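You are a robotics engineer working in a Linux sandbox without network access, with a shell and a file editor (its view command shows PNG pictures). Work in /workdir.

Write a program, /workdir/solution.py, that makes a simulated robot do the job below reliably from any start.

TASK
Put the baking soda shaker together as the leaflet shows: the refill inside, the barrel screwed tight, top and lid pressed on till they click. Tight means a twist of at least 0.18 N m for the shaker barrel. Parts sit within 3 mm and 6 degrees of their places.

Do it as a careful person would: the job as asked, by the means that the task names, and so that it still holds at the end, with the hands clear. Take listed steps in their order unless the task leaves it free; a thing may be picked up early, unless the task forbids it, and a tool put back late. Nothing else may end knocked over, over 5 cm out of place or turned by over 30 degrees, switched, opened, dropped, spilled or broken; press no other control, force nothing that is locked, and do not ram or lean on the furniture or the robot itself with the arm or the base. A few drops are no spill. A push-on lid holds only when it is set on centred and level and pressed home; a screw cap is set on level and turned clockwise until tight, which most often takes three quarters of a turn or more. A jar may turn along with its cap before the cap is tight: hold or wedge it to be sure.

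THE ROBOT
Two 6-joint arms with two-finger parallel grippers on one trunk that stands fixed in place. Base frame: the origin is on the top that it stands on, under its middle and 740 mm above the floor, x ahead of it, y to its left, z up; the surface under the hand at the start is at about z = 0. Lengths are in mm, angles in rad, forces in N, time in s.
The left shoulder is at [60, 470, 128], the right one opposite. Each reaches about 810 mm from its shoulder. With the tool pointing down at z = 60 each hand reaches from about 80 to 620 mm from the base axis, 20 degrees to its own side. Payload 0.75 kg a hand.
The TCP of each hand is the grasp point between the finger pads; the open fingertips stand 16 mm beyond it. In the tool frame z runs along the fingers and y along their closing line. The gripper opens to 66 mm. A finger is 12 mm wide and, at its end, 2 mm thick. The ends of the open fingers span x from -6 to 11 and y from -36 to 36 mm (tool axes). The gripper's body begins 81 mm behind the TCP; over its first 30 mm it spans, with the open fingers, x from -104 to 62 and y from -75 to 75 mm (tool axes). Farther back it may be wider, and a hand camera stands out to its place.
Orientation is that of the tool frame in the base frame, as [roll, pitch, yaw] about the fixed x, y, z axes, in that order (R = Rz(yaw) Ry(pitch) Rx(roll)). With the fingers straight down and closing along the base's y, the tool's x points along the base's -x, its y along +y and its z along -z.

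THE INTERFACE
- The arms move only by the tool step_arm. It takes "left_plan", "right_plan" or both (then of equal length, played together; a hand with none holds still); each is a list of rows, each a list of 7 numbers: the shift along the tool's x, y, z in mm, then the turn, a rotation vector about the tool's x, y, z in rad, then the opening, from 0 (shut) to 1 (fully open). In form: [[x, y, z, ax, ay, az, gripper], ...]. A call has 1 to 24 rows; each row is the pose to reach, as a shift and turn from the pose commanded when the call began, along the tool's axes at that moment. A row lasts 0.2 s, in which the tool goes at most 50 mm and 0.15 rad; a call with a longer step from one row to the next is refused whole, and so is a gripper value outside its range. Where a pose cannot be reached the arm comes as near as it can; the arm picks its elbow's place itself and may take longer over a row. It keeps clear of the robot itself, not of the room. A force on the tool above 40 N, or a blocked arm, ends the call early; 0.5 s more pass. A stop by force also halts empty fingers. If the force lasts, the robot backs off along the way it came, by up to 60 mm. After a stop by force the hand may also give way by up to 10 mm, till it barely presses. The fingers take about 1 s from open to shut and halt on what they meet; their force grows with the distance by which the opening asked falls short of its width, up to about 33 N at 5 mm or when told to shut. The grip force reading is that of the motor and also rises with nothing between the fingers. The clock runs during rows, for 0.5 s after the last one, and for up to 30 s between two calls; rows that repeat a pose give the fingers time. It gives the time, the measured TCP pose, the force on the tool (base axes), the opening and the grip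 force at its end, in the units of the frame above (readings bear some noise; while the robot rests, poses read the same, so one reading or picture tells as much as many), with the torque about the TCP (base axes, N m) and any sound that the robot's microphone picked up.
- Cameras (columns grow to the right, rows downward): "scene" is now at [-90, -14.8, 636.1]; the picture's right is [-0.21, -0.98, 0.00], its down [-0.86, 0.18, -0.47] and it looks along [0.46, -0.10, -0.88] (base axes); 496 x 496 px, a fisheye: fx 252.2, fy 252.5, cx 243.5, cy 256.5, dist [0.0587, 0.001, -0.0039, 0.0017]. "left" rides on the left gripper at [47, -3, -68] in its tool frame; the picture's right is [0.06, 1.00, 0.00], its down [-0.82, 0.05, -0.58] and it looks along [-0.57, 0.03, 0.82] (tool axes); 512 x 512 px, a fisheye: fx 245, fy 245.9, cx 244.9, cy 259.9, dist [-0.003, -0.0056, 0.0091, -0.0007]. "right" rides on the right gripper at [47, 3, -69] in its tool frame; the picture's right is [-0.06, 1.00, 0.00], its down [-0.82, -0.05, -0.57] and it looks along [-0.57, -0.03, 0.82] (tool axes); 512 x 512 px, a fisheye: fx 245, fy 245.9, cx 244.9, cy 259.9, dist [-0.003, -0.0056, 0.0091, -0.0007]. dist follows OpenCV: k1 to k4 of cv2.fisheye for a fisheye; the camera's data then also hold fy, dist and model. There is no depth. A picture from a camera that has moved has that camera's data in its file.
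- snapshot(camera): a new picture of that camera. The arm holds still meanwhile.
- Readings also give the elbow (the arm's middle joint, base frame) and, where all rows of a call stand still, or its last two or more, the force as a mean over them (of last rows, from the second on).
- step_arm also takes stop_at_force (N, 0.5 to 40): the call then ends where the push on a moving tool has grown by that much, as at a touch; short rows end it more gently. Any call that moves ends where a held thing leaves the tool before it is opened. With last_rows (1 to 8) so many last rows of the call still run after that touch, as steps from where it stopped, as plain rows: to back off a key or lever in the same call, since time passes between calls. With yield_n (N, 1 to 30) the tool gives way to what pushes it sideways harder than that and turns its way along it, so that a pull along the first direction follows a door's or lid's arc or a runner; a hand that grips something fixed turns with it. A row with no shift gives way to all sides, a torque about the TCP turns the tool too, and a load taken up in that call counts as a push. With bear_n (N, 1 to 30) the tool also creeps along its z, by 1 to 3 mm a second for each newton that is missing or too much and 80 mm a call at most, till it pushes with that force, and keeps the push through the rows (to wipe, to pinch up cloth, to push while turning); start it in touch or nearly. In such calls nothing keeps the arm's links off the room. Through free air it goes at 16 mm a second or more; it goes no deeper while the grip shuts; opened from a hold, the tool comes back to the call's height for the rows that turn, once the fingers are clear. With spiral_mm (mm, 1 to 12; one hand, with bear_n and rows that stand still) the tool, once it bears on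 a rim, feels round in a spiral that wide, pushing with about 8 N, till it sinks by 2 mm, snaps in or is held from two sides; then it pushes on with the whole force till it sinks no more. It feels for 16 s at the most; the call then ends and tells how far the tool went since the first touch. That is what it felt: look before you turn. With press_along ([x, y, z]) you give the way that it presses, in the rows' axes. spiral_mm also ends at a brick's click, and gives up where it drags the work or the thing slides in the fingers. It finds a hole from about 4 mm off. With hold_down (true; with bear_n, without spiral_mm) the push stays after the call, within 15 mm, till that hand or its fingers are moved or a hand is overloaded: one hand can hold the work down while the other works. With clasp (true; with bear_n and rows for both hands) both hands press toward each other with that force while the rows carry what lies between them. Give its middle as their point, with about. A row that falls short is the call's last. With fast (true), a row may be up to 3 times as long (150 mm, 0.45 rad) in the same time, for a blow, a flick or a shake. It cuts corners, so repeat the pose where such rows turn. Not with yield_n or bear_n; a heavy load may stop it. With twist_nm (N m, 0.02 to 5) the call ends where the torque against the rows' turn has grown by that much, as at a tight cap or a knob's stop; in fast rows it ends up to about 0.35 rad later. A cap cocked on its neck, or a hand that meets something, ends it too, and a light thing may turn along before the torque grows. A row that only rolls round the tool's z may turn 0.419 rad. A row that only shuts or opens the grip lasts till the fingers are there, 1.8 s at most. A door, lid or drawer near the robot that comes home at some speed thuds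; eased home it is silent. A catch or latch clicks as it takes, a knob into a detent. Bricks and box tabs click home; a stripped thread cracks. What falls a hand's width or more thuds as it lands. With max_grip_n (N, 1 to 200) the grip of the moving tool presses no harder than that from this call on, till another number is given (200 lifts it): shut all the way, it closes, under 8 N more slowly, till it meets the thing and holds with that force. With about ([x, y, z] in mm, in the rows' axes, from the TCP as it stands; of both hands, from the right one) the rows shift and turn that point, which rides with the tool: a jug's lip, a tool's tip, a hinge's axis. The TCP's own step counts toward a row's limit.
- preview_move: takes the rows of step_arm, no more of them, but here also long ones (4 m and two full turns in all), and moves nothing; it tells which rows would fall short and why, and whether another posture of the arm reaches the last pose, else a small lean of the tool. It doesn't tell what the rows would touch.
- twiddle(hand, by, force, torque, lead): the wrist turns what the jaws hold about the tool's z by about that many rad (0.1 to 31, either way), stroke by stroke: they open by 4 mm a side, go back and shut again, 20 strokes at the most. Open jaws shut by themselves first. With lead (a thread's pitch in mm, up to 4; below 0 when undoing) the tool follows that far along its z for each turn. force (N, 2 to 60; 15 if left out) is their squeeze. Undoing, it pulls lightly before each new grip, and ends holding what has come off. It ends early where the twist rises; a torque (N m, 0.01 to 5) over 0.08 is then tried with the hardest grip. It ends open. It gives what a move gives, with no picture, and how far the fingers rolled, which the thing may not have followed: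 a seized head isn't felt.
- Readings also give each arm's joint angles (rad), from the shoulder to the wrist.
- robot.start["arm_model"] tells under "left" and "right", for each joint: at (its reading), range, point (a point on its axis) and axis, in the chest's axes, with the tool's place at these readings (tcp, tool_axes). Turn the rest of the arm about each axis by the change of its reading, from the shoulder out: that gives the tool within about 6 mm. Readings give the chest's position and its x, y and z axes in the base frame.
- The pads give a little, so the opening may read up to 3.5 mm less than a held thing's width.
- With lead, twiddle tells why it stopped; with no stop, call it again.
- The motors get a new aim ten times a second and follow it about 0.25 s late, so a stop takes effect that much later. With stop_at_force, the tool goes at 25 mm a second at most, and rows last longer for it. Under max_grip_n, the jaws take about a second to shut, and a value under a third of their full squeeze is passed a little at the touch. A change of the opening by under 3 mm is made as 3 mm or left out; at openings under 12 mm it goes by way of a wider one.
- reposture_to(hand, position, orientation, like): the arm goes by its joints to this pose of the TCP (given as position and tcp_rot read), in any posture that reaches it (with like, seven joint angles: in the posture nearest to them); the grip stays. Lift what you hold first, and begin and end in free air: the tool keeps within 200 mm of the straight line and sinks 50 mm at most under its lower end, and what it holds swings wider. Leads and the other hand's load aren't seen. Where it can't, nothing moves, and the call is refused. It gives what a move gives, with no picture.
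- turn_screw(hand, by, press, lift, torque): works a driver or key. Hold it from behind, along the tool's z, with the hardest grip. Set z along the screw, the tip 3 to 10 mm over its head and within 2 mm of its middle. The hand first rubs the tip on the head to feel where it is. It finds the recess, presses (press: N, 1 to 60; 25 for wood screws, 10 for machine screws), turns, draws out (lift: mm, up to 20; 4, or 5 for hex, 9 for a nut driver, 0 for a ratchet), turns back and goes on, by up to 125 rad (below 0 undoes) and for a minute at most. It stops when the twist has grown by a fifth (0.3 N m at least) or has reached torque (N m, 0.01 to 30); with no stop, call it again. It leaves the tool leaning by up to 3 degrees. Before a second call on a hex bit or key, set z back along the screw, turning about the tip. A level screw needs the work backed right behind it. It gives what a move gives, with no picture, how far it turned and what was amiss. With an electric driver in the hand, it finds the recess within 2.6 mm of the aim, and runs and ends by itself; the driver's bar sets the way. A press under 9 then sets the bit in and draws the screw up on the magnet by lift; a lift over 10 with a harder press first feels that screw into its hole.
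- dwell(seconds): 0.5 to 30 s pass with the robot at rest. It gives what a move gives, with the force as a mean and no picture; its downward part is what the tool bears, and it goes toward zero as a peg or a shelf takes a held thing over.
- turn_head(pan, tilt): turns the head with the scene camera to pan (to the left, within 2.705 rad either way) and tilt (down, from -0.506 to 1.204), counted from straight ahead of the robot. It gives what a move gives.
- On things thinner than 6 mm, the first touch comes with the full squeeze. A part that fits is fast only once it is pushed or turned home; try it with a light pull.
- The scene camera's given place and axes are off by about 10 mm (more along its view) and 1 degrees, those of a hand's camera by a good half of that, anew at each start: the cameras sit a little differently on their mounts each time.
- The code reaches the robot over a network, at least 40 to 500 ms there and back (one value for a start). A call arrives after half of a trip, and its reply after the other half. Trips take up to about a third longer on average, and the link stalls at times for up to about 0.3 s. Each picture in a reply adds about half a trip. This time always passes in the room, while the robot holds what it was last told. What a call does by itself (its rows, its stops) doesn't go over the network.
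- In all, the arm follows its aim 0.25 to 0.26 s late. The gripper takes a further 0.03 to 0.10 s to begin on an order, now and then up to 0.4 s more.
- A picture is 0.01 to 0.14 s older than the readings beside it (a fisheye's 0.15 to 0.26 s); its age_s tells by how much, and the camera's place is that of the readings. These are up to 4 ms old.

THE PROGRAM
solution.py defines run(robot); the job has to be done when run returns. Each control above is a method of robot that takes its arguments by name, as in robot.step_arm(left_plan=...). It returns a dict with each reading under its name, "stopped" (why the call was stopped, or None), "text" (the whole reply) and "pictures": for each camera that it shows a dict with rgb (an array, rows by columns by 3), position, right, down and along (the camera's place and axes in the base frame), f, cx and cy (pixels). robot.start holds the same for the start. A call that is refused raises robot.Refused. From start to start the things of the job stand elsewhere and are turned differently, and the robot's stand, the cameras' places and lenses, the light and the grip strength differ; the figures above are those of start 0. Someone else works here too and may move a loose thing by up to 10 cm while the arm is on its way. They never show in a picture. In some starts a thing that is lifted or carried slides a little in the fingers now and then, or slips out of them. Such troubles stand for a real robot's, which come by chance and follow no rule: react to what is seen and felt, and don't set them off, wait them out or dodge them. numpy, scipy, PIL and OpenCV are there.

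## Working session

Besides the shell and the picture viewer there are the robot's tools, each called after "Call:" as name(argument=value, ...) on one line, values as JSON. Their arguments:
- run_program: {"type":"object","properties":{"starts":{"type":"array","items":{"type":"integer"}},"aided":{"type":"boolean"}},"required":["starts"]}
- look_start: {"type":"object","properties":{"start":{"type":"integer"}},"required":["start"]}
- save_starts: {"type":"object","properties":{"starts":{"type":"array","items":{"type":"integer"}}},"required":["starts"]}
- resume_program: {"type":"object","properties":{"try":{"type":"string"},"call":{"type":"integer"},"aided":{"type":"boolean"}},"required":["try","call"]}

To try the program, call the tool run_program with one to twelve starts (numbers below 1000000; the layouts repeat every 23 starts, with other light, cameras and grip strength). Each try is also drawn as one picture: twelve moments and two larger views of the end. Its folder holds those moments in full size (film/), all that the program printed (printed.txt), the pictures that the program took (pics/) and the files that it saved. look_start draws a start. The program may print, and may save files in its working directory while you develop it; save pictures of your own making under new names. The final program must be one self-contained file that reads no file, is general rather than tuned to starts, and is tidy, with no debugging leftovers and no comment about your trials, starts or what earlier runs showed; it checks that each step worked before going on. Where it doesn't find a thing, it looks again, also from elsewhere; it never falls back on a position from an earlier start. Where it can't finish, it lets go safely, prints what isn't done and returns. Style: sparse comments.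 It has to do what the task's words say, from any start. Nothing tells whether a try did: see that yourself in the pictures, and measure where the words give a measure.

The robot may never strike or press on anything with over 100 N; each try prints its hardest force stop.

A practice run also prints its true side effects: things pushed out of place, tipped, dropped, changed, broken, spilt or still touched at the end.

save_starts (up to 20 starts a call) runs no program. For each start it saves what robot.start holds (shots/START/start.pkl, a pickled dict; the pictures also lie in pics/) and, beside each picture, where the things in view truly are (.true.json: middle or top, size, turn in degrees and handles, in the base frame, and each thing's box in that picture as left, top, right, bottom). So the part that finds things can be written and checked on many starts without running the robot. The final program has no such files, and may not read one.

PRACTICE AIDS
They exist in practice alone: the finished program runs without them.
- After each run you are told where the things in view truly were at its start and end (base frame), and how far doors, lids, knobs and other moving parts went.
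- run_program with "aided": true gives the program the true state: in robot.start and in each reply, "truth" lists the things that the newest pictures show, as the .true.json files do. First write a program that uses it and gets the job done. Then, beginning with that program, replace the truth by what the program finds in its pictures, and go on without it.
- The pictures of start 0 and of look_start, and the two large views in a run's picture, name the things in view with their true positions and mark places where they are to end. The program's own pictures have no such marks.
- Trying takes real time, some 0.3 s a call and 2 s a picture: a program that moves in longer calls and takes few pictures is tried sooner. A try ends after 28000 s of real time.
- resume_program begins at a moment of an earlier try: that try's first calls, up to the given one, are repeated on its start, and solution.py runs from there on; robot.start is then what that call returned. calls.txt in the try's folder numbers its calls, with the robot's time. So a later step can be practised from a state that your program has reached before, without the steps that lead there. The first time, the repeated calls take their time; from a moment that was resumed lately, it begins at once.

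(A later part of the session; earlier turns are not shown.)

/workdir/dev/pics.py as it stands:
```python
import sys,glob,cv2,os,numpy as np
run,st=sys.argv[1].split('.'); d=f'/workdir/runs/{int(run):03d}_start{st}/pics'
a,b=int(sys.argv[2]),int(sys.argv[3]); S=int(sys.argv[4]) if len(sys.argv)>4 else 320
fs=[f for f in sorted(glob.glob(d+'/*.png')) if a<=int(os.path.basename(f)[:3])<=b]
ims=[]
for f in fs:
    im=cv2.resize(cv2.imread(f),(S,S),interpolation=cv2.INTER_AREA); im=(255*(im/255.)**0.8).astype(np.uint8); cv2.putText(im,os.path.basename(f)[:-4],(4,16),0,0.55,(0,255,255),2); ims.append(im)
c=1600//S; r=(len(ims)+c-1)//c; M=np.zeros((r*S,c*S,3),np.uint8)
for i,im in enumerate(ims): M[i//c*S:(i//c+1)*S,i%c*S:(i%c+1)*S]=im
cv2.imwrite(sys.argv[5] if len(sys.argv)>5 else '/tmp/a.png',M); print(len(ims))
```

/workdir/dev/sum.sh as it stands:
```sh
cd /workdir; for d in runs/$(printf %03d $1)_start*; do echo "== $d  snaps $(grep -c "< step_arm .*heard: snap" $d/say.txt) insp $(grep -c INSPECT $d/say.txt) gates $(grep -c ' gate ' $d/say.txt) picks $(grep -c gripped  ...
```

```bash
cd /workdir; bash dev/sum.sh 45; cut -c1-200 runs/045_start105/say.txt | head -90
```

```text
== runs/045_start105  snaps 0 insp 0 gates 0 picks 4 twiststop 0
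[97 121s v28] FAILED cup Failed('the cup is not where it was')
[117 149s v35] FAILED cup Failed('the cup is not where it was')
[133 169s v39] FAILED cup Failed('the band is not where it was')
[147 188s v42] FAILED cup Failed('the band is not where it was')
[180 227s v50] FAILED cup Failed('the cup does not stand where it was put')
[209 257s v59] FAILED cup Dropped('the band is no longer in the fingers')
[234 293s v67] FAILED cup Failed('the cup is not where it was')
[234 293s v67] Traceback (most recent call last):
== runs/045_start109  snaps 0 insp 5 gates 71 picks 11 twiststop 1
[336 440s v93]   < step_arm ['heard: thud', 'stopped in row 7 (right hand): the held thing left the tool; the commanded pose is now the measured one']
[336 440s v93] FAILED top Dropped('it slipped out of the fingers')
[401 544s v120] FAILED top Failed('the top does not go over the sieve')
[414 574s v123] FAILED top Failed('the shaker is not where it was')
[480 657s v147] FAILED top Failed('the shaker is not where it was')
[555 753s v175] FAILED top Failed('the top does not go over the sieve')
[570 774s v179] FAILED top Failed('the shaker is not where it was')
[583 793s v182] FAILED top Failed('the shaker is not where it was')
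[583 793s v182] Traceback (most recent call last):
== runs/045_start110  snaps 2 insp 7 gates 22 picks 9 twiststop 1
[35 39s v7] FAILED cup Failed('the cup is not where it was')
== runs/045_start111  snaps 2 insp 9 gates 27 picks 9 twiststop 1
[4 4s v-1] CHECK cup
[7 6s v0] survey cup[137. 155.  34.]t10 T(137,156,34 t10 y2) refill[216. 372.  50.]t0 T(215,370,50 t0 y-179) seal[251. 240.  13.]t0 T(251,240,13 t0 y112) barrel[149. 260.  35.]t13 T(150,260,35 t14 y16
[7 6s v0] site (np.float64(136.1693637607788), array([240.,   0.,   9.]))
[7 6s v0] grip plan lid right room 71.5 lean 0.0 q [ 1.1  0.7  1.2 -0.   1.3 -0. ]
[8 10s v0] travel right [300.8  -1.5  71.8] room 36.21 z 232.1 12
[11 14s v1]   find lid 0.77 moved [ 2.2 -3.4 -2.5] ang 4.26 tool [ 4.8 -4.3 67.4] T(299,-3,15 t0 y-142)
[14 16s v2]   find lid 0.76 moved [0.  1.3 1.3] ang 2.43 tool [ 1.4  0.9 34.4] T(299,-3,15 t0 y-142)
[16 17s v3]   find lid 0.76 moved [-1.7  0.9 -1.7] ang 0.27 tool [ 2.3  1.4 37.2] T(299,-3,15 t0 y-142)
[18 18s v4]   find lid 0.78 moved [0.5 0.  1.3] ang 0.59 tool [ 0.6 -0.4 18.3] T(299,-3,15 t0 y-142)
[18 18s v4]   miss [-1.4 -0.3 -1.2]
[20 21s v4] gripped lid 48.7 22.4
[22 22s v5]   held lid 0.79 foot [ 0.4  0.1 18.1] axis [1.  0.1] w 48.7
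[22 22s v5] travel right [ 350.5 -109.5   52.1] room 25.0 z 56.8 4
[25 25s v6]   held lid 0.8 foot [ 0.5  0.  18. ] axis [1.1 0. ] w 48.7
[27 27s v6]   down [ 349.1 -110.9    8.2] [ 0.3  0.6 10. ]
[29 30s v6] grip plan cup left room 30.99 lean 0.0 q [ 1.5  0.   2.1 -0.2  1.  -1.5]
[29 30s v6] travel right [ 300. -470.  230.] room 21.93 z 56.8 10
[32 34s v6] travel left [121.9 154.8 112. ] room 35.3 z 231.0 30
[36 42s v7]   find cup 0.82 moved [-8.7 13.1 -2.9] ang 4.87 tool [-13.1 -16.6 111.6] T(137,156,34 t10 y2)
[38 44s v8]   find cup 0.8 moved [ 2.9 -1.3  0.5] ang 0.33 tool [ 5.7  1.  82.8] T(137,156,34 t10 y2)
[40 45s v9]   find cup 0.78 moved [ 1.7 -0.8  1. ] ang 0.14 tool [ 3.6  0.3 79.1] T(137,156,34 t10 y2)
[42 47s v10]   find cup 0.76 moved [ 1.6 -0.3  0. ] ang 0.06 tool [ 3.7 -0.3 62.7] T(137,156,34 t10 y2)
[42 47s v10]   miss [1.5 0.1 0.7]
[44 49s v10] gripped cup 50.1 19.9
[46 51s v11]   held cup 0.75 foot [ 2.2  0.2 60.5] axis [-0.1 -0.3] w 50.1
[46 51s v11] travel left [240.8  -2.   94.5] room 21.94 z 93.6 18
[49 56s v12]   held cup 0.62 foot [ 2.1  0.1 60.5] axis [ 0.1 -0.1] w 50.1
[51 59s v12]   down [240.8  -0.6  12.4] [ 3.4 -8.2 10.1]
[52 60s v12]   down [241.4  -1.5  12.2] [ 4.3 -7.4  9.5]
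[54 62s v12] travel left [300. 470. 230.] room 22.29 z 104.9 13
[59 68s v13] survey cup[245.  -6.  38.]t0 T(246,-5,38 t0 y110) refill[216. 372.  50.]t0 T(215,370,50 t0 y-179) seal[251. 240.  13.]t0 T(251,240,13 t0 y112) barrel[149. 260.  35.]t13 T(150,260,35 t14 y
[60 72s v13] travel right [258.4 -12.2 117.8] room 35.47 z 230.1 26
[64 79s v14]   find cup 0.79 moved [ 5.7 -2.3 -1.7] ang 2.73 tool [ -6.3   0.2 110.7] T(246,-5,38 t0 y110)
[66 81s v15]   find cup 0.79 moved [-1.5  1.8 -2.1] ang 0.73 tool [-56.9   0.6  84.5] T(246,-5,38 t0 y110)
[68 85s v16]   find cup 0.66 moved [-1.  -1.2  3. ] ang 0.46 tool [ 0.7 -3.6 75.9] T(246,-5,38 t0 y110)
[70 87s v17]   find cup 0.59 moved [ 2.  -1.7 -1.5] ang 1.05 tool [-74.8  -5.1  79.7] T(246,-5,38 t0 y110)
[72 88s v18]   find cup 0.67 moved [1.3 0.7 1.7] ang 0.54 tool [-44.4 -45.4  99.1] T(246,-5,38 t0 y110)
[74 90s v19]   find cup 0.65 moved [-0.8  0.1 -2.5] ang 0.1 tool [-44.8  39.4 101.1] T(246,-5,38 t0 y110)
[76 92s v20]   find cup 0.65 moved [ 2.1 -1.3  0.9] ang 0.87 tool [-39.   -3.5 144.5] T(246,-5,38 t0 y110)
[78 95s v21]   find cup 0.72 moved [-3.7  2.8  0.6] ang 0.28 tool [ 4.1 -1.4 89.3] T(246,-5,38 t0 y110)
[80 97s v22]   find cup 0.69 moved [-0.  -1.8  2.1] ang 1.14 tool [-56.4  -2.3  86.5] T(246,-5,38 t0 y110)
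[80 97s v22] tune right [  -3.7    2.5  -12.5   41.5   -0.8  -45.7 -209.   -42.5    0.1   -0.5    1.3   -4.5   -1.3] 
 [[ 0.8 -0.8 -1.7 -0.3  2.   0.3  0.4 -0.2 -0.2]
 [-0.5  0.2  0.  -1.3  3.5 -0.9  0.3  1.2 -0.7]
 [ 0.1 -0.2  0.8 -0.2 -0.7  1.3 -0.1 -0.1 -0.4]
 [-0.2  0.5  0.2 -0.3  0.3  0.   0.8  1.2 -0. ]
 [ 0.3 -0.2  0.4 -1.  -0.1 -0.6  0.7  0.9  0.2]]
[80 97s v22] travel right [ 300. -470.  230.] room 24.77 z 97.66 15
[83 102s v22] travel left [258.5   0.7 117.8] room 35.47 z 229.8 26
[87 110s v23]   find cup 0.85 moved [-4.8  5.7  2.6] ang 5.5 tool [-23.2  -9.4 107.2] T(246,-5,38 t0 y110)
[89 112s v24]   find cup 0.84 moved [ 3.5 -1.8  4.1] ang 0.83 tool [-61.8   3.6  79.2] T(246,-5,38 t0 y110)
[91 116s v25]   find cup 0.81 moved [-2.3  3.  -5.3] ang 0.6 tool [ 5.9 -6.9 88.6] T(246,-5,38 t0 y110)
[93 117s v26]   find cup 0.63 moved [ 4.9  2.3 -2.3] ang 0.7 tool [-74.3  -1.   77.5] T(246,-5,38 t0 y110)
[95 119s v27]   find cup 0.69 moved [-3.  -4.1  6.5] ang 0.94 tool [-48.8 -50.2  93.1] T(246,-5,38 t0 y110)
[97 121s v28]   find cup 0.37 moved [-1.1  5.1 -3.8] ang 2.63 tool [-36.8  36.9 103.9] T(246,-5,38 t0 y110)
[97 121s v28] FAILED cup Failed('the cup is not where it was')
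[98 122s v28] travel left [300. 470. 230.] room 35.44 z 115.2 12
[103 128s v29] survey cup[246.  -5.  38.]t0 T(246,-5,38 t0 y110) refill[216. 372.  50.]t0 T(215,370,50 t0 y-179) seal[252. 240.  13.]t0 T(251,240,13 t0 y112) barrel[149. 260.  35.]t13 T(150,260,35 t14
[103 128s v29] travel left [259.1   1.2 117.8] room 35.47 z 229.6 26
[107 138s v30]   find cup 0.86 moved [-4.8  5.6  2.3] ang 5.41 tool [-23.8  -7.4 104.2] T(246,-5,38 t0 y110)
[109 140s v31]   find cup 0.83 moved [ 2.6 -2.   3.6] ang 1.0 tool [-60.8   3.2  80.3] T(246,-5,38 t0 y110)
[111 144s v32]   find cup 0.79 moved [-2.3  2.8 -5. ] ang 0.65 tool [ 5.6 -5.2 87.9] T(246,-5,38 t0 y110)
[113 146s v33]   find cup 0.63 moved [ 5.   2.1 -1.6] ang 0.93 tool [-76.1  -0.3  79.2] T(246,-5,38 t0 y110)
[115 147s v34]   find cup 0.7 moved [-3.  -4.3  6.6] ang 0.93 tool [-49.3 -51.1  93.4] T(246,-5,38 t0 y110)
[117 149s v35]   find cup 0.33 moved [-2.   5.7 -3. ] ang 1.98 tool [-36.3  36.8 104.2] T(246,-5,38 t0 y110)
[117 149s v35] FAILED cup Failed('the cup is not where it was')
[118 150s v35] travel left [300. 470. 230.] room 36.57 z 116.3 12
[123 157s v36] survey cup[107.  55.  29.]t0 T(246,-5,38 t0 y110) refill[215. 371.  50.]t0 T(215,370,50 t0 y-179) seal[252. 240.  13.]t0 T(251,240,13 t0 y112) barrel[151. 260.  35.]t14 T(150,260,35 t14
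[123 157s v36] site (np.float64(134.1841466498039), array([210.,   0.,   9.]))
[123 157s v36] grip plan band right room 83.41 lean 0.0 q [ 1.2  0.6  1.2 -0.   1.3  0.1]
[124 161s v36] travel right [264.5  -3.9  88. ] room 35.24 z 229.13 12
[127 165s v37]   find band 0.45 moved [-15.9   6.7   8.5] ang 5.41 tool [ 5.5 20.7 73.3] T(112,55,14 t0 y138)
[129 166s v38]   find band 0.44 moved [-1.4 -0.3  3.2] ang 1.6 tool [ 4.2  7.9 51.4] T(112,55,14 t0 y138)
[133 169s v39]   find band 0.4 moved [-4.6  1.4  3.6] ang 6.24 tool [ 1.7  6.9 48.4] T(112,55,14 t0 y138)
[133 169s v39] FAILED cup Failed('the band is not where it was')
[135 172s v39] travel right [ 300. -470.  230.] room 32.31 z 90.0 12
[141 178s v40] survey cup[108.  54.  29.]t0 T(236,12,38 t0 y141) refill[216. 373.  50.]t0 T(215,370,50 t0 y-179) seal[251. 240.  13.]t0 T(251,240,13 t0 y112) barrel[149. 260.  35.]t13 T(150,260,35 t14
[141 178s v40] site (np.float64(134.1841466498039), array([210.,   0.,   9.]))
[141 178s v40] grip plan band left room 75.67 lean 0.0 q [ 1.2  0.6  1.3 -0.   1.2 -0. ]
[142 183s v40] travel left [251.7  12.1  88. ] room 35.24 z 232.0 12
[145 187s v41]   find band 0.51 moved [-15.1  -4.4  12.2] ang 8.34 tool [  1.8 -17.4  66.9] T(112,55,14 t0 y138)
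[147 188s v42]   find band 0.4 moved [-0.4 -0.1  0.2] ang 2.07 tool [ 2.9 -6.7 54.6] T(112,55,14 t0 y138)
[147 188s v42] FAILED cup Failed('the band is not where it was')
[148 190s v42] travel left [300. 470. 230.] room 31.8 z 90.0 12
[154 197s v43] survey cup[230.   4.  38.]t0 T(231,4,38 t0 y129) refill[215. 373.  50.]t0 T(215,370,50 t0 y-179) seal[252. 240.  13.]t0 T(251,240,13 t0 y112) barrel[148. 261.  35.]t13 T(150,260,35 t14 
[154 197s v43] site (np.float64(96.1693637607788), array([240.,   0.,   9.]))
[154 197s v43] grip plan cup left room 72.52 lean 0.0 q [ 1.2  0.6  1.3 -0.   1.3 -0. ]
[154 197s v43] travel left [230.2   1.8 117.8] room 35.3 z 230.6 13
[157 204s v44]   find cup 0.82 moved [-4.9  6.7  1.9] ang 5.93 tool [  9.6  -7.4 106.9] T(231,4,38 t0 y129)
[159 206s v45]   find cup 0.75 moved [ 2.5 -0.7  1.2] ang 0.38 tool [-0.5  2.1 82.5] T(231,4,38 t0 y129)
```

```bash
cd /workdir; cat dev/show.py; python3 dev/show.py 45.105 23 24 25 26 27 28 34 35
```

```text
# usage: show.py RUN idx idx ... [full] [raw]  -> /tmp/a.png with fits drawn
import sys; sys.path.insert(0,'/workdir/dev')
from lib import *
log=getlog(sys.argv[1]); ims=[]; idx=[]
for a in sys.argv[2:]:
    if a[0].isdigit(): idx+=list(range(int(a.split('-')[0]),int(a.split('-')[-1])+1))
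S=400 if len(idx)>6 else 560
for i in idx:
    v=getview(log,i); fits=[e for e in log if e['kind']=='fit' and e['index']==i]
    last={tuple(b[0] for b in e['bodies']):e for e in fits}
    bodies=[b for e in last.values() for b in B(e['bodies'])]
    ims.append(draw(v,[] if 'raw' in sys.argv else bodies,S,(0,0,512) if 'full' in sys.argv else None,f"v{i} "+' '.join('%.2f'%m for e in last.values() for m in e['matches'])))
grid(ims,cols=4 if len(idx)>6 else 3)
```

View /tmp/a.png

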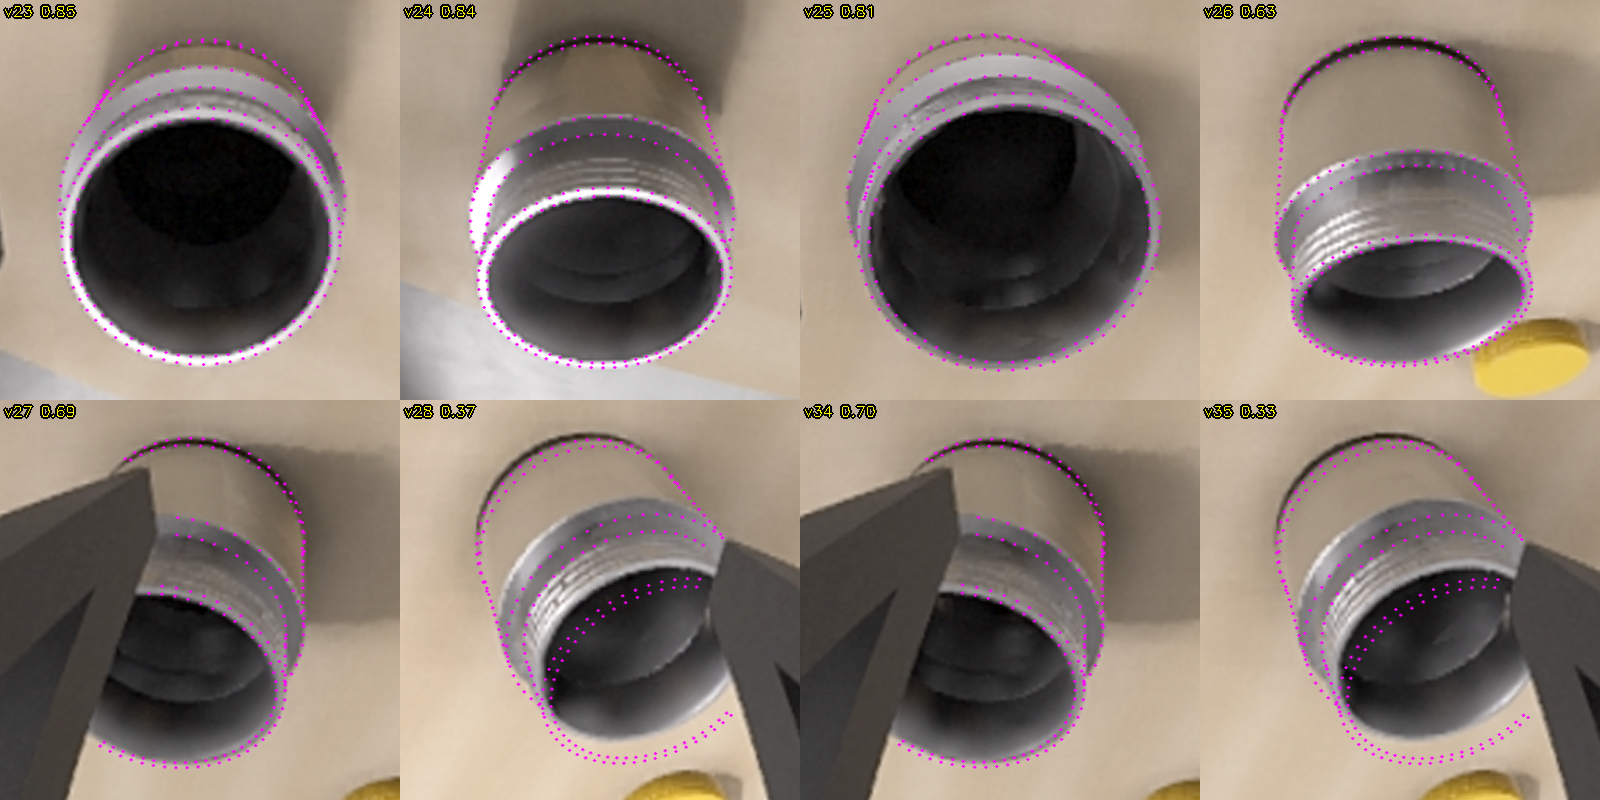

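```bash
cd /workdir; grep -n "" runs/045_start109/say.txt | sed -n '/CHECK holding barrel/,/CHECK band/p' | cut -d: -f2- | cut -c1-210; python3 dev/pics.py 44.109 202 262 400
```

```text
[177 224s v54] CHECK holding barrel
[177 224s v54] travel left [304.   27.7 164. ] room 20.06 z 170.0 10
[181 229s v55]   held barrel 0.62 foot [-0.1  0.4 54.3] axis [ 0.5 -0.5] w 51.2
[181 229s v55]   stack 0.75 moved [0.6 1.6 1.3] cup [261.4  -1.4   7.7] [ 0.1 -0.1] side [0.  0.3 1. ]
[184 232s v56]   held barrel 0.62 foot [-0.   0.4 54.2] axis [ 0.4 -0.4] w 51.2
[184 232s v56]   stack 0.77 moved [-0.4  0.1  1.3] cup [261.7  -1.1   7.7] [ 0.1 -0.2] side [0.  0.8 1. ]
[184 232s v56]   gate refill goal 4 gap 2.73 off [ 0.1  0.6 -0. ] F [  4.5 -10.6   3.2] R(-1,1,88.0 t1)
[186 234s v57]   held barrel 0.63 foot [-0.1  0.5 54.3] axis [ 0.4 -0.4] w 51.2
[186 234s v57]   stack 0.78 moved [ 0.3 -0.6  0.6] cup [261.5  -2.    8.4] [0.4 0.1] side [0.  0.8 1.1]
[186 234s v57]   gate refill goal -4.5 gap -4.19 off [-0.4  0.   0. ] F [ 2.9 -8.5  2.5] R(0,0,82.0 t1)
[188 236s v58]   held barrel 0.6 foot [-0.   0.4 54.4] axis [ 0.3 -0.4] w 51.2
[188 236s v58]   stack 0.77 moved [0.3 0.1 0.8] cup [261.1  -2.2   8.2] [0.5 0.2] side [0.  1.2 0.9]
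[188 236s v58]   gate refill goal 4 gap 4.2 off [-0.5 -0.5  0. ] F [ 3.8 -8.7  3.2] R(0,-1,78.0 t1)
[190 238s v59]   held barrel 0.57 foot [ 0.1  0.4 54.5] axis [ 0.1 -0.4] w 51.2
[190 238s v59]   stack 0.62 moved [ 0.  -0.4  0.7] cup [261.6  -2.5   8.3] [0.2 0.1] side [0.  0.7 1.5]
[190 238s v59]   gate refill goal -4.5 gap -5.41 off [ 0.3 -0.7  0. ] F [ 1.2 -3.2  3.2] R(-1,-1,68.0 t0)
[192 239s v60]   held barrel 0.6 foot [ 0.1  0.4 54.6] axis [-0.3 -0.1] w 51.2
[192 239s v60]   stack 0.68 moved [-0.6  0.1  0.4] cup [262.   -1.8   8.6] [ 0.2 -0. ] side [0.  0.9 1. ]
[192 239s v60]   gate cup goal 4 gap 4.72 off [ 0.  -1.3  0. ] F [ 3.3 -8.1  3.7] R(1,-1,62.0 t1)
[194 241s v61]   held barrel 0.61 foot [ 0.3  0.4 54.7] axis [-0.4  0. ] w 51.2
[194 241s v61]   stack 0.68 moved [-0.6 -0.   1.1] cup [262.8  -1.7   7.9] [-0.1  0.2] side [0.  1.  0.1]
[194 241s v61]   gate cup goal -4.5 gap -3.31 off [ 1.  -0.4 -0. ] F [ 3.6 -9.2  4.6] R(0,0,54.0 t0)
[196 245s v61]   screw 0.5 level 54.28 tilt [0.2 0.1] F [-0.3 -1.4 10.8] T [-0.26, 0.17, 0.09]  R(0,-1,54.0 t1) T(263,-3,92 t1 y-110) T(263,-2,38 t1 y-180)
[197 248s v61]   screw -0.75 level 53.27 tilt [0.  0.4] F [-3.8  8.8  6.1] T [-0.21, 0.24, 0.08]  R(0,0,53.0 t0) T(264,-3,91 t0 y179) T(264,-3,38 t0 y179)
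[198 250s v61]   screw -2.01 level 52.67 tilt [0.1 0.2] F [-1.7  4.5  5.7] T [-0.55, 0.03, 0.05]  R(0,0,52.0 t0) T(264,-3,90 t0 y107) T(264,-3,38 t0 y179)
[199 252s v61]   screw -2.7 level 52.47 tilt [0.1 0.2] F [ 0.6 -2.   8.1] T [-0.49, 0.07, 0.08]  R(0,-1,52.0 t0) T(263,-3,90 t0 y67) T(263,-2,38 t0 y179)
[202 256s v61] travel left [262.2  -2.  144.8] room 40.29 z 170.0 51
[209 272s v62]   find barrel 0.52 moved [ 0.6 -0.8 -3. ] ang 0.86 tool [-0.2 -0.3 57.8] T(264,-2,90 t0 y67)
[214 279s v62]   screw 1.54 level 50.64 tilt [-0.2 -0. ] F [-3.   6.3 18.3] T [-0.31, -0.15, 0.07]  R(0,0,51.0 t0) T(264,-2,89 t0 y-6) T(264,-2,38 t0 y179)
[215 282s v62]   screw 0.28 level 49.94 tilt [-0.3 -0. ] F [-2.6  5.5 19.1] T [-0.37, 0.13, 0.06]  R(-1,0,51.0 t0) T(263,-2,89 t0 y-78) T(264,-2,38 t0 y179)
[216 284s v62]   screw -0.97 level 49.35 tilt [-0.3  0.1] F [ 1.2 -1.1 20.7] T [0.12, -0.1, 0.04]  R(0,0,50.0 t0) T(264,-2,88 t0 y-149) T(264,-2,38 t0 y179)
[217 286s v62]   screw -2.23 level 48.44 tilt [-0.4  0.2] F [-1.6  3.  18.3] T [-0.15, -0.12, 0.05]  R(-1,0,49.0 t0) T(263,-2,87 t0 y139) T(264,-2,38 t0 y179)
[218 288s v62]   screw -2.78 level 48.25 tilt [-0.3  0.3] F [ 0.2 -1.1 20. ] T [0.02, 0.13, 0.06]  R(0,0,49.0 t0) T(263,-2,87 t0 y107) T(263,-2,38 t0 y179)
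[224 300s v63]   find barrel 0.57 moved [-0.1  0.2  1.8] ang 0.26 tool [-0.2  0.8 51.3] T(264,-2,87 t0 y107)
[229 308s v63]   screw 1.55 level 49.03 tilt [-0.2  0.2] F [ 0.9 -1.3 22.2] T [-0.12, 0.13, 0.05]  R(-1,0,49.0 t0) T(263,-2,87 t0 y35) T(264,-2,38 t0 y179)
[230 310s v63]   screw 0.3 level 48.23 tilt [-0.3  0.3] F [-0.7  0.2 22.3] T [0.05, 0.23, 0.04]  R(0,0,48.0 t0) T(264,-2,86 t0 y-37) T(264,-2,38 t0 y179)
[231 312s v63]   < step_arm ['stopped in row 4 (left hand): the torque grew by the amount asked; the commanded pose is now the measured one']
[231 312s v63]   screw 0.12 level 48.0 tilt [-0.6  0.3] F [-1.9  2.3  0.1] T [-0.29, -0.06, -0.07]  R(0,0,48.0 t0) T(262,-2,86 t0 y-46) T(262,-2,38 t0 y178)
[234 316s v63] travel left [232.9  65.7 137.9] room 21.54 z 151.27 3
[237 318s v64]   stack 0.74 moved [-0.1  0.9  0. ] cup [263.5  -3.    9. ] [-0.2  0.1] side [0.  0.3 0.7 0.2]
[237 318s v64] INSPECT barrel 0.78 level 47.83 ang 0.28 dir 106.36 off 0.34 R(0,0,48.0 t0) T(264,-3,38 t0 y178)
[237 318s v64] CHECK band
11
```

View /tmp/a.png

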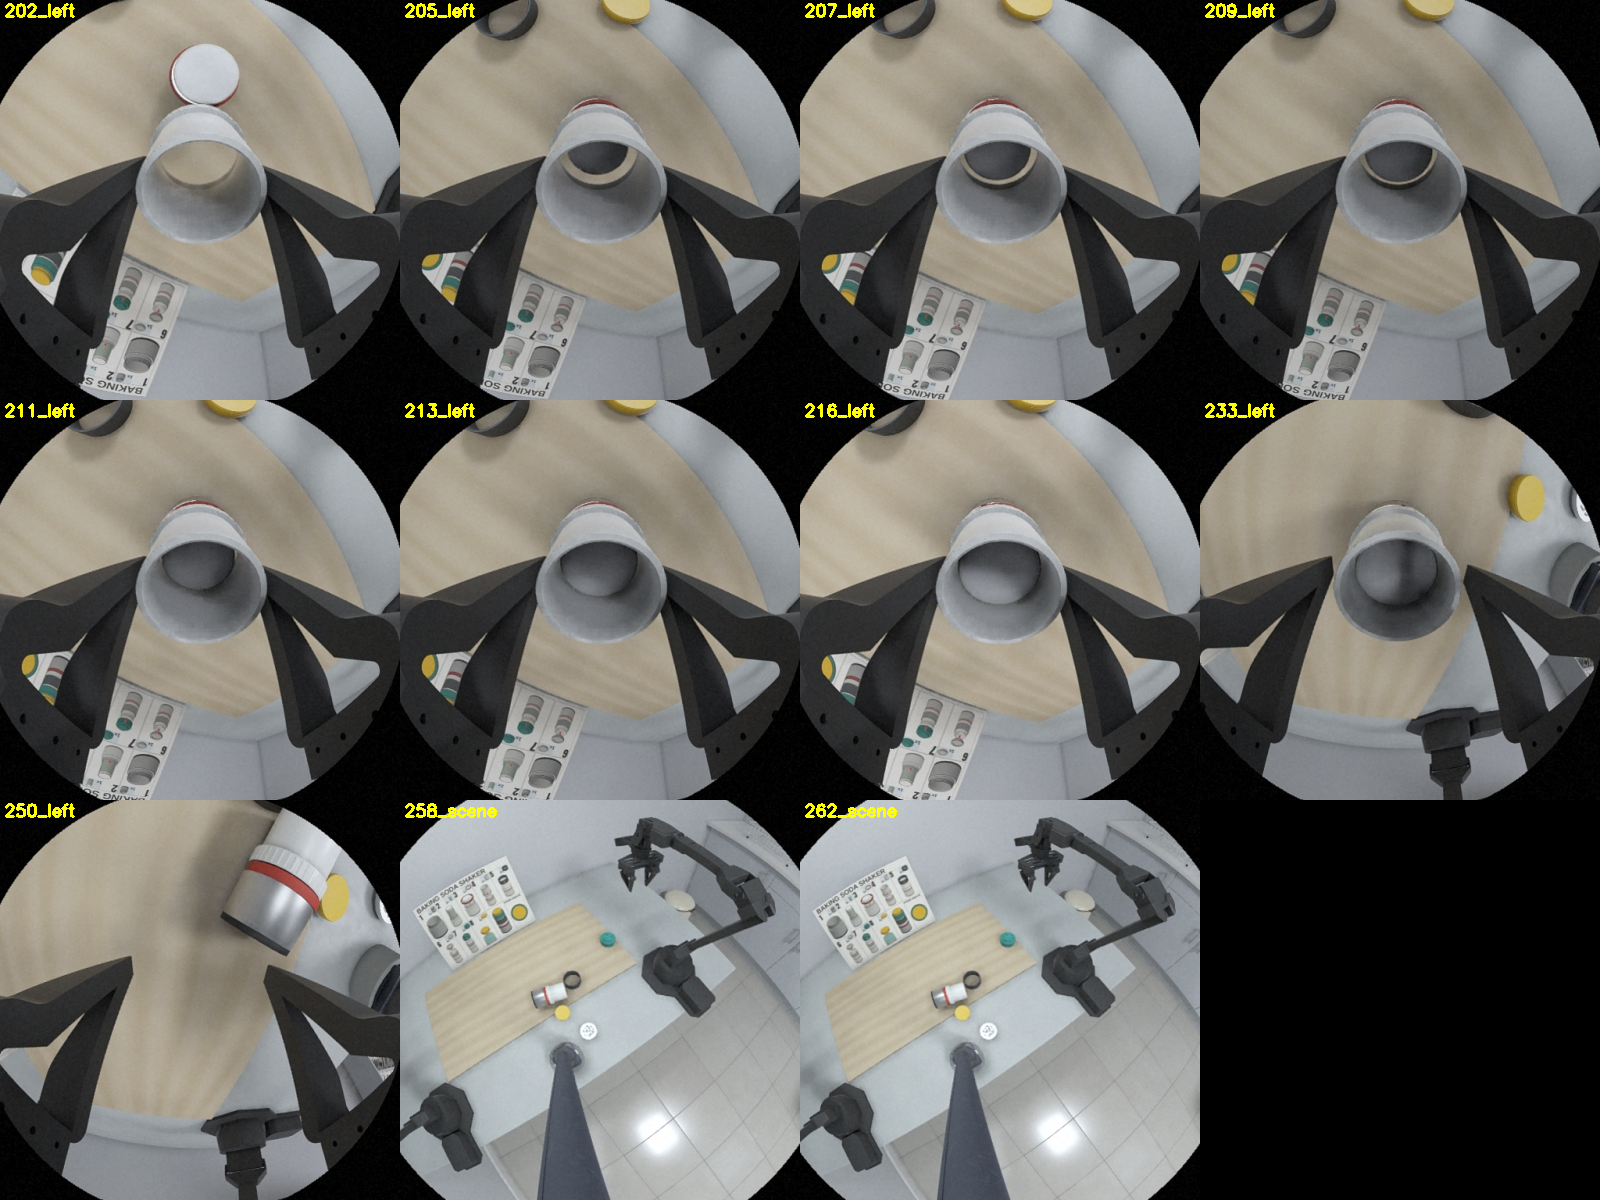

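```bash
cd /workdir; sed -n '188,228p' runs/044_start109/calls.txt | paste - - - -; ls runs/044_start109/film; cat runs/044_start109/pics/233_left.json; echo; cat runs/044_start109/pics/250_left.json; echo; sed -n '/CHECK top/,$p' runs/045_start109/say.txt | cut -c1-200 | head -120
```

```text
188 242.1 s step_arm	189 244.5 s step_arm	190 247.0 s step_arm	191 248.6 s step_arm
192 249.9 s step_arm	193 251.1 s step_arm	194 252.5 s step_arm	195 254.6 s step_arm
196 260.0 s step_arm	197 265.4 s step_arm	198 266.6 s step_arm	199 267.6 s step_arm
200 268.6 s step_arm	201 268.7 s snapshot	202 270.4 s step_arm	203 271.9 s step_arm
204 272.7 s step_arm	205 273.9 s step_arm	206 276.3 s step_arm	207 278.7 s step_arm
208 281.1 s step_arm	209 283.6 s step_arm	210 284.8 s step_arm	211 285.9 s step_arm
212 286.9 s step_arm	213 292.4 s step_arm	214 296.4 s step_arm	215 297.4 s step_arm
216 297.5 s snapshot	217 299.2 s step_arm	218 300.0 s step_arm	219 306.3 s step_arm
220 307.5 s step_arm	221 308.4 s step_arm	222 309.2 s reposture_to	223 310.6 s turn_head
224 310.7 s snapshot	225 313.3 s step_arm	226 314.1 s reposture_to	227 315.2 s turn_head
228 315.3 s snapshot			
00_0s.png
01_19s.png
02_39s.png
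03_68s.png
04_94s.png
05_119s.png
06_142s.png
07_180s.png
08_225s.png
09_281s.png
10_320s.png
11_337s.png
{"position": [269.6, -42.5, 187.0], "right": [-0.9911, -0.128, 0.0382], "down": [-0.0849, 0.8244, 0.5596], "along": [-0.1031, 0.5513, -0.8279], "f": 245.0, "cx": 244.9, "cy": 259.9, "fy": 245.9, "dist": [-0.003, -0.0056, 0.0091, -0.0007], "model": "fisheye", "age_s": 0.233}
{"position": [271.8, -38.6, 182.0], "right": [-0.9865, -0.1556, 0.0499], "down": [-0.1004, 0.8186, 0.5656], "along": [-0.1288, 0.553, -0.8232], "f": 245.0, "cx": 244.9, "cy": 259.9, "fy": 245.9, "dist": [-0.003, -0.0056, 0.0091, -0.0007], "model": "fisheye", "age_s": 0.232}
[321 421s v88] CHECK top
[321 421s v88] grip plan top right room 77.0 lean 0.0 q [ 0.5 -0.1  2.4 -0.   0.9 -0. ]
[321 421s v88] travel right [ 297.4 -357.6   91. ] room 35.26 z 146.13 8
[324 425s v89]   find top 0.77 moved [ 0.4  2.7 -0.7] ang 1.08 tool [-0.6  1.5 81.5] T(293,-356,25 t0 y36)
[326 427s v90]   find top 0.74 moved [ 0.2 -0.3  0.3] ang 0.52 tool [ 1.3 -0.8 57.2] T(293,-356,25 t0 y36)
[328 428s v91]   find top 0.72 moved [ 0.1 -0.2 -0.5] ang 0.17 tool [ 1.3 -0.8 52.8] T(293,-356,25 t0 y36)
[330 431s v92]   find top 0.66 moved [-0.3 -0.1 -0.1] ang 0.16 tool [ 2.2  0.9 24.7] T(293,-356,25 t0 y36)
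[330 431s v92]   miss [ 0.1  0.7 -0.3]
[332 433s v92] gripped top 57.7 22.3
[334 434s v93]   held top 0.64 foot [ 1.6  0.  23.7] axis [-0.  -0.4] w 57.7
[334 434s v93] CHECK holding top
[334 434s v93] travel right [305.1 -33.3 159.8] room 24.16 z 170.0 17
[336 440s v93]   < step_arm ['heard: thud', 'stopped in row 7 (right hand): the held thing left the tool; the commanded pose is now the measured one']
[336 440s v93] FAILED top Dropped('it slipped out of the fingers')
[338 443s v93] travel right [ 300. -470.  230.] room 94.0 z 169.28 9
[343 448s v94] survey cup[262.  -0.  38.]t0 T(264,-3,38 t0 y178) top[ 295. -146.   24.]t0 T(289,-144,25 t180 y-3) lid[138. -65.  11.]t13 T(139,-66,12 t14 y-157)
[343 448s v94] grip plan top right room 24.84 lean 0.0 q [ 1.   0.3  1.8 -0.   1.   0.2]
[343 448s v94] travel right [ 296.4 -144.8   91. ] room 35.26 z 231.86 9
[346 452s v95]   find top 0.57 moved [-5.7  1.8  8.4] ang 2.15 tool [ 2.7  8.1 71.5] T(289,-144,25 t180 y-3)
[348 454s v96]   find top 0.62 moved [ 0.4  0.5 -0.4] ang 2.41 tool [ 0.6 -0.1 55.7] T(289,-144,25 t180 y-3)
[350 455s v97]   find top 0.63 moved [ 0.5 -0.  -0.2] ang 0.31 tool [ 0.8  0.3 50.4] T(289,-144,25 t180 y-3)
[352 457s v98]   find top 0.51 moved [-0.2  0.7  0.3] ang 0.78 tool [ 1.2 -0.8 24. ] T(289,-144,25 t180 y-3)
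[352 457s v98]   miss [-0.8 -0.5 -1. ]
[354 460s v98] gripped top 58.5 22.2
[356 461s v99]   held top 0.5 foot [ 1.1 -0.1 23.4] axis [-0.1  0.2] w 58.5
[356 461s v99] CHECK holding top
[356 461s v99] travel right [303.5 -30.5 160.1] room 24.01 z 170.0 15
[360 468s v100]   held top 0.46 foot [ 1.1 -0.2 23.4] axis [0.  0.4] w 58.5
[360 468s v100]   stack 0.83 moved [-2.  -2.7  1.6] cup [262.8  -3.8   7.4] [-0.4  0.2] side [0.  0.  0.3 0.4 0.5 0.7]
[363 471s v101]   held top 0.46 foot [ 1.2 -0.2 23.4] axis [-0.3  0.5] w 58.5
[363 471s v101]   stack 0.67 moved [-0.1 -0.1 -0.6] cup [262.2  -3.9   9.6] [0.2 0.2] side [0.  0.1 0.2 0.3 0.4 0.4]
[363 471s v101]   gate sieve goal 4.0 gap 8.39 off [ 1.6 -0.1 -0. ] F [ 4.5  9.9 12.4] R(-2,1,114.5 t179)
[365 473s v102]   held top 0.43 foot [ 1.2 -0.2 23.4] axis [-0.7  0.6] w 58.5
[365 473s v102]   stack 0.65 moved [ 0.  -0.1 -0.7] cup [262.2  -3.7   9.7] [ 0.1 -0. ] side [0.  0.  0.6 0.1 0.2 0.2]
[365 473s v102]   gate sieve goal 3.0 gap 8.24 off [ 1.8  0.3 -0. ] F [-3.5 -6.6  6.9] R(-2,1,113.5 t180)
[367 474s v103]   held top 0.47 foot [ 1.3 -0.2 23.3] axis [-0.9  0.6] w 58.5
[367 474s v103]   stack 0.67 moved [-0.   0.5 -1. ] cup [262.4  -3.1  10. ] [ 0.1 -0.3] side [0.  0.1 0.2 0.1 0.2 0.5]
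[367 474s v103]   gate sieve goal 3.0 gap 8.16 off [ 2.1  0.4 -0. ] F [ 3.2 10.9 14.7] R(-2,1,114.5 t179)
[369 476s v104]   held top 0.44 foot [ 1.3 -0.2 23.4] axis [-1.   0.7] w 58.5
[369 476s v104]   stack 0.68 moved [-0.1 -0.1 -1.1] cup [262.2  -3.4  10.1] [ 0.4 -0.1] side [0.  0.1 0.3 0.1 0.3 0.7]
[369 476s v104]   gate sieve goal 3.0 gap 8.02 off [ 2.2  0.1 -0. ] F [ -4.1 -10.    8.4] R(-2,1,114.5 t179)
[371 478s v105]   held top 0.45 foot [ 1.3 -0.2 23.3] axis [-1.1  0.8] w 58.5
[371 478s v105]   stack 0.67 moved [-0.1  0.1 -1.1] cup [262.4  -3.4  10.1] [ 0.3 -0.2] side [0.  0.1 0.2 0.  0.2 0.5]
[371 478s v105]   gate sieve goal 3.0 gap 8.17 off [ 2.3  0.4 -0. ] F [ 3.   9.2 15.2] R(-2,1,114.5 t179)
[373 479s v106]   held top 0.46 foot [ 1.3 -0.3 23.1] axis [-0.9  0.9] w 58.8
[373 479s v106]   stack 0.68 moved [ 0.1  0.2 -0.7] cup [262.4  -3.3   9.7] [ 0.3 -0.1] side [0.  0.1 0.2 0.1 0.3 0.4]
[373 479s v106]   gate sieve goal 3.0 gap 8.33 off [ 2.   0.5 -0. ] F [ -6.1 -10.9   9.9] R(-2,2,114.5 t180)
[375 481s v107]   held top 0.44 foot [ 1.3 -0.3 22.9] axis [-0.8  1. ] w 58.8
[375 481s v107]   stack 0.69 moved [-0.2  0.2 -0.6] cup [262.7  -3.2   9.6] [ 0.2 -0.1] side [0.  0.1 0.1 0.1 0.  0.1]
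[375 481s v107]   gate sieve goal 3.0 gap 8.36 off [ 2.   0.4 -0. ] F [ 2.8  8.1 16.6] R(-2,2,113.5 t180)
[377 482s v108]   held top 0.4 foot [ 1.4 -0.4 22.6] axis [-1.1  1.3] w 58.8
[377 482s v108]   held top 0.44 foot [ 1.5 -0.5 22.5] axis [-1.4  2.1] w 58.8
[377 482s v108]   stack 0.68 moved [-0.1 -0.1 -0.9] cup [262.5  -3.4   9.9] [ 0.4 -0.1] side [0.  0.1 0.5 0.2 0.2 0.5]
[377 482s v108]   gate sieve goal 3.0 gap 7.73 off [ 2.3  0.3 -0. ] F [ 2.9  9.8 17.6] R(-1,2,113.5 t180)
[379 490s v109]   held top 0.4 foot [ 1.5 -0.5 22.4] axis [-1.5  2.2] w 58.8
[379 490s v109]   held top 0.41 foot [ 1.5 -0.5 22.4] axis [-1.5  2.5] w 58.8
[379 490s v109]   stack 0.66 moved [-0.2  0.2 -0.9] cup [262.8  -3.3  10. ] [ 0.3 -0.1] side [0.  0.1 0.5 0.1 0.2 0.4]
[379 490s v109]   gate sieve goal 3.0 gap 7.91 off [ 2.3  0.2 -0.1] F [ 2.  10.6 17. ] R(-2,2,114.5 t179)
[381 497s v110]   held top 0.42 foot [ 1.6 -0.6 22.2] axis [-1.9  2.5] w 58.8
[381 497s v110]   stack 0.67 moved [ 0.3  0.1 -0.7] cup [262.8  -3.3   9.7] [0.1 0. ] side [0.  0.  0.4 0.1 0.2 0.2]
[381 497s v110]   gate sieve goal 3.0 gap 8.51 off [ 1.5  0.2 -0. ] F [ 2.9  9.  18.1] R(-2,1,114.5 t179)
[383 498s v111]   held top 0.41 foot [ 1.7 -0.6 21.7] axis [-2.1  2.7] w 59.1
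[383 498s v111]   held top 0.41 foot [ 1.7 -0.7 21.7] axis [-2.2  3.4] w 59.1
[383 498s v111]   stack 0.63 moved [-0.5 -0.1 -0.4] cup [263.   -3.8   9.4] [0.3 0.2] side [0.  0.1 0.7 0.3 0.5 0.5]
[383 498s v111]   gate sieve goal 3.0 gap 8.41 off [ 1.6  0.8 -0. ] F [ -7.2 -11.6  14.1] R(-1,2,113.5 t180)
[385 505s v112]   held top 0.41 foot [ 1.7 -0.6 21.6] axis [-2.6  3.4] w 59.1
[385 505s v112]   held top 0.43 foot [ 1.8 -0.6 21.5] axis [-3.   3.7] w 59.1
[385 505s v112]   stack 0.6 moved [-0.2  0.5 -0.4] cup [263.4  -3.3   9.4] [ 0.3 -0.1] side [0.  0.1 0.2 0.1 0.2 0.3]
[385 505s v112]   gate sieve goal 3.0 gap 8.42 off [ 1.7  0.6 -0. ] F [ 1.3  8.6 19.2] R(-1,1,113.5 t180)
[387 511s v113]   held top 0.41 foot [ 1.8 -0.6 21.5] axis [-2.8  3.6] w 59.1
[387 511s v113]   held top 0.44 foot [ 1.8 -0.6 21.5] axis [-2.7  3.2] w 59.1
[387 511s v113]   stack 0.65 moved [-0.   0.5 -0.1] cup [263.8  -3.    9.2] [0.2 0. ] side [0.  0.1 0.5 0.1 0.1 0.1]
[387 511s v113]   gate sieve goal 3.0 gap 9.21 off [ 1.2  0.1 -0. ] F [ 1.7  7.2 14.3] R(-1,0,114.5 t178)
[389 519s v114]   held top 0.38 foot [ 1.9 -0.7 21.1] axis [-3.1  3.3] w 59.1
[389 519s v114]   held top 0.42 foot [ 1.8 -0.8 20.9] axis [-2.9  4.2] w 59.1
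[389 519s v114]   stack 0.64 moved [-0.4 -0.  -0.1] cup [264.1  -3.4   9.1] [0.2 0.2] side [0.  0.1 0.2 0.3 0.3 0.4]
[389 519s v114]   gate sieve goal -4.5 gap 8.41 off [ 0.7  0.3 -0. ] F [ -7.5 -16.   20.3] R(-1,0,113.5 t180)
[391 527s v115]   held top 0.43 foot [ 2.  -0.8 20.8] axis [-3.5  4.4] w 59.1
[391 527s v115]   stack 0.64 moved [ 0.3  0.5 -0.4] cup [264.2  -2.7   9.5] [0.1 0. ] side [0.  0.  0.4 0.1 0.2 0.1]
[391 527s v115]   gate sieve goal 3.0 gap 8.3 off [0.8 0.6 0. ] F [ 0.7  7.9 21.2] R(-1,1,114.5 t179)
[393 529s v116]   held top 0.42 foot [ 2.  -0.8 20.8] axis [-3.7  4.4] w 59.1
[393 529s v116]   held top 0.44 foot [ 2.2 -0.8 20.7] axis [-4.4  5. ] w 59.1
[393 529s v116]   stack 0.64 moved [-0.3  0.4  0.1] cup [264.8  -2.5   9. ] [-0.  0.] side [0.  0.1 0.5 0.1 0.1 0.4]
[393 529s v116]   gate sieve goal -4.5 gap 9.3 off [0.6 0.4 0. ] F [ 1.3  6.1 29. ] R(-1,1,114.5 t178)
[395 537s v117]   held top 0.44 foot [ 2.1 -0.8 20.7] axis [-4.2  5. ] w 59.1
[395 537s v117]   stack 0.65 moved [-0.  -0.1 -0.1] cup [264.5  -2.8   9.1] [0.2 0.2] side [0.  0.1 0.5 0.3 0.3 0.6]
[395 537s v117]   gate sieve goal 3.0 gap 9.12 off [0.2 0.9 0.1] F [ -6.  -10.8  17.3] R(-1,1,114.5 t178)
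[397 540s v118]   held top 0.45 foot [ 2.  -0.8 20.7] axis [-4.1  4.9] w 59.1
[397 540s v118]   stack 0.64 moved [-0.1  0.2  0.1] cup [264.7  -2.7   8.9] [0.1 0.2] side [0.  0.1 0.5 0.3 0.4 0.6]
[397 540s v118]   gate sieve goal -4.5 gap 9.45 off [0.2 1.  0.1] F [-3.  -2.5 32.5] R(-1,1,114.5 t178)
[399 541s v119]   held top 0.42 foot [ 2.1 -0.8 20.5] axis [-4.6  4.8] w 59.1
[399 541s v119]   stack 0.66 moved [-0.1  0.4  0.2] cup [265.2  -2.1   8.9] [-0.  0.] side [0.  0.1 0.5 0.1 0.1 0.4]
[399 541s v119]   gate sieve goal 3.0 gap 9.35 off [0.1 1.1 0.1] F [-2.8 -3.2 21.6] R(0,2,114.5 t178)
[401 544s v120]   held top 0.34 foot [ 2.1 -0.7 19.5] axis [-4.7  4.6] w 58.8
[401 544s v120]   held top 0.37 foot [ 2.4 -0.5 22.1] axis [-9.3  4.5] w 58.8
[401 544s v120]   stack 0.67 moved [-0.1  0.1  0.3] cup [265.3  -2.3   8.8] [0.2 0.3] side [0.  0.1 0.6 0.4 0.4 0.8]
[401 544s v120]   gate sieve goal -4.5 gap 7.33 off [0.2 1.3 0.1] F [ 0.9  7.7 37. ] R(0,1,114.5 t176)
[401 544s v120] FAILED top Failed('the top does not go over the sieve')
[402 551s v120] travel right [ 300. -470.  230.] room 23.59 z 170.0 17
[408 559s v121] survey cup[266.  -0.  38.]t0 T(267,-1,38 t0 y179) lid[141. -65.  12.]t13 T(139,-66,12 t14 y-157)
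[408 559s v121] CHECK holding top
[408 559s v121] travel right [303.2 -30.2 166.9] room 22.13 z 223.39 18
[411 566s v122]   held top 0.34 foot [ 1.9 -0.5 17.3] axis [-10.2   4.9] w 58.8
[411 566s v122]   held top 0.44 foot [-7.8 -1.3 21.6] axis [34.3  5. ] w 58.8
[411 566s v122]   stack 0.82 moved [-1.2 -0.1  0.4] cup [266.6  -1.3   8.8] [0.  0.3] side [0.  0.  0.2 0.2 0.3 0.4]
[414 574s v123]   held top 0.61 foot [-7.8 -1.1 19.8] axis [33.1  5. ] w 58.8
[414 574s v123]   stack 0.0 moved [0. 0. 0.] cup [266.6  -1.1   9. ] [0. 0.] side [0. 0. 0. 0. 0. 0.]
[414 574s v123]   stack 0.0 moved [0. 0. 0.] cup [266.6  -1.1   9. ] [0. 0.] side [0. 0. 0. 0. 0. 0.]
[414 574s v123] FAILED top Failed('the shaker is not where it was')
[415 576s v123] travel right [ 300. -470.  230.] room 26.28 z 170.0 15
[421 584s v124] survey cup[266.  -0.  38.]t0 T(267,-1,38 t0 y180) lid[138. -65.  11.]t13 T(139,-66,12 t14 y-157)
[421 584s v124] travel right [ 309.9 -333.5   54.7] room 25.0 z 228.77 8
[424 588s v125]   held top 0.56 foot [-6.6 -0.8 21.1] axis [29.7  4.8] w 58.0
[426 590s v125]   down [ 302.1 -335.5    8.9] [ 4.6  3.3 12.6]
[428 593s v125] grip plan top right room 77.0 lean 0.0 q [ 0.5 -0.   2.3 -0.   0.9 -0. ]
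[428 593s v125] travel right [ 303.8 -334.5   91. ] room 25.11 z 74.74 6
[431 596s v126]   find top 0.51 moved [ 3.1 -0.6  6. ] ang 3.5 tool [ 3.1 -1.8 76.9] T(299,-336,25 t180 y-28)
[433 598s v127]   find top 0.63 moved [-2.5  0.4  2.8] ang 3.96 tool [ 1.8  0.8 52.5] T(299,-336,25 t180 y-28)
[436 600s v128]   find top 0.66 moved [ 0.1 -0.   0.2] ang 1.0 tool [ 2.2 -0.8 53.6] T(299,-336,25 t180 y-28)
[439 602s v129]   find top 0.55 moved [0.8 0.4 0. ] ang 0.45 tool [ 0.4  0.3 24.2] T(299,-336,25 t180 y-28)
```

```bash
cd /workdir; cat > dev/probe.py <<'EOF'
def run(robot):
    s = robot.start
    print({k: v for k, v in s.items() if k.startswith(('left', 'right', 'time', 'stopped')) and 'elbow' not in k})
    print([l for l in s['text'].split('\n') if not l.startswith(('left', 'right', 'chest', 'head', 'time'))])
    for cam in ('left', 'right', 'scene'):
        r = robot.snapshot(camera=cam)
    print([(t['name'], t['centre'], t['tilt'], t['yaw']) for t in r['truth']])
EOF
cp dev/probe.py solution.py; sed -n '196,226p' runs/045_start109/calls.txt | paste - - - -
```

```text
196 245.4 s step_arm	197 247.8 s step_arm	198 250.2 s step_arm	199 251.8 s step_arm
200 253.0 s step_arm	201 254.2 s step_arm	202 255.6 s step_arm	203 257.5 s step_arm
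204 263.0 s step_arm	205 268.4 s step_arm	206 269.6 s step_arm	207 270.6 s step_arm
208 271.6 s step_arm	209 271.7 s snapshot	210 273.3 s step_arm	211 274.8 s step_arm
212 275.6 s step_arm	213 276.8 s step_arm	214 279.2 s step_arm	215 281.6 s step_arm
216 284.0 s step_arm	217 286.4 s step_arm	218 287.9 s step_arm	219 289.1 s step_arm
220 290.1 s step_arm	221 295.5 s step_arm	222 299.5 s step_arm	223 300.5 s step_arm
224 300.6 s snapshot	225 302.2 s step_arm	226 303.7 s step_arm	
```

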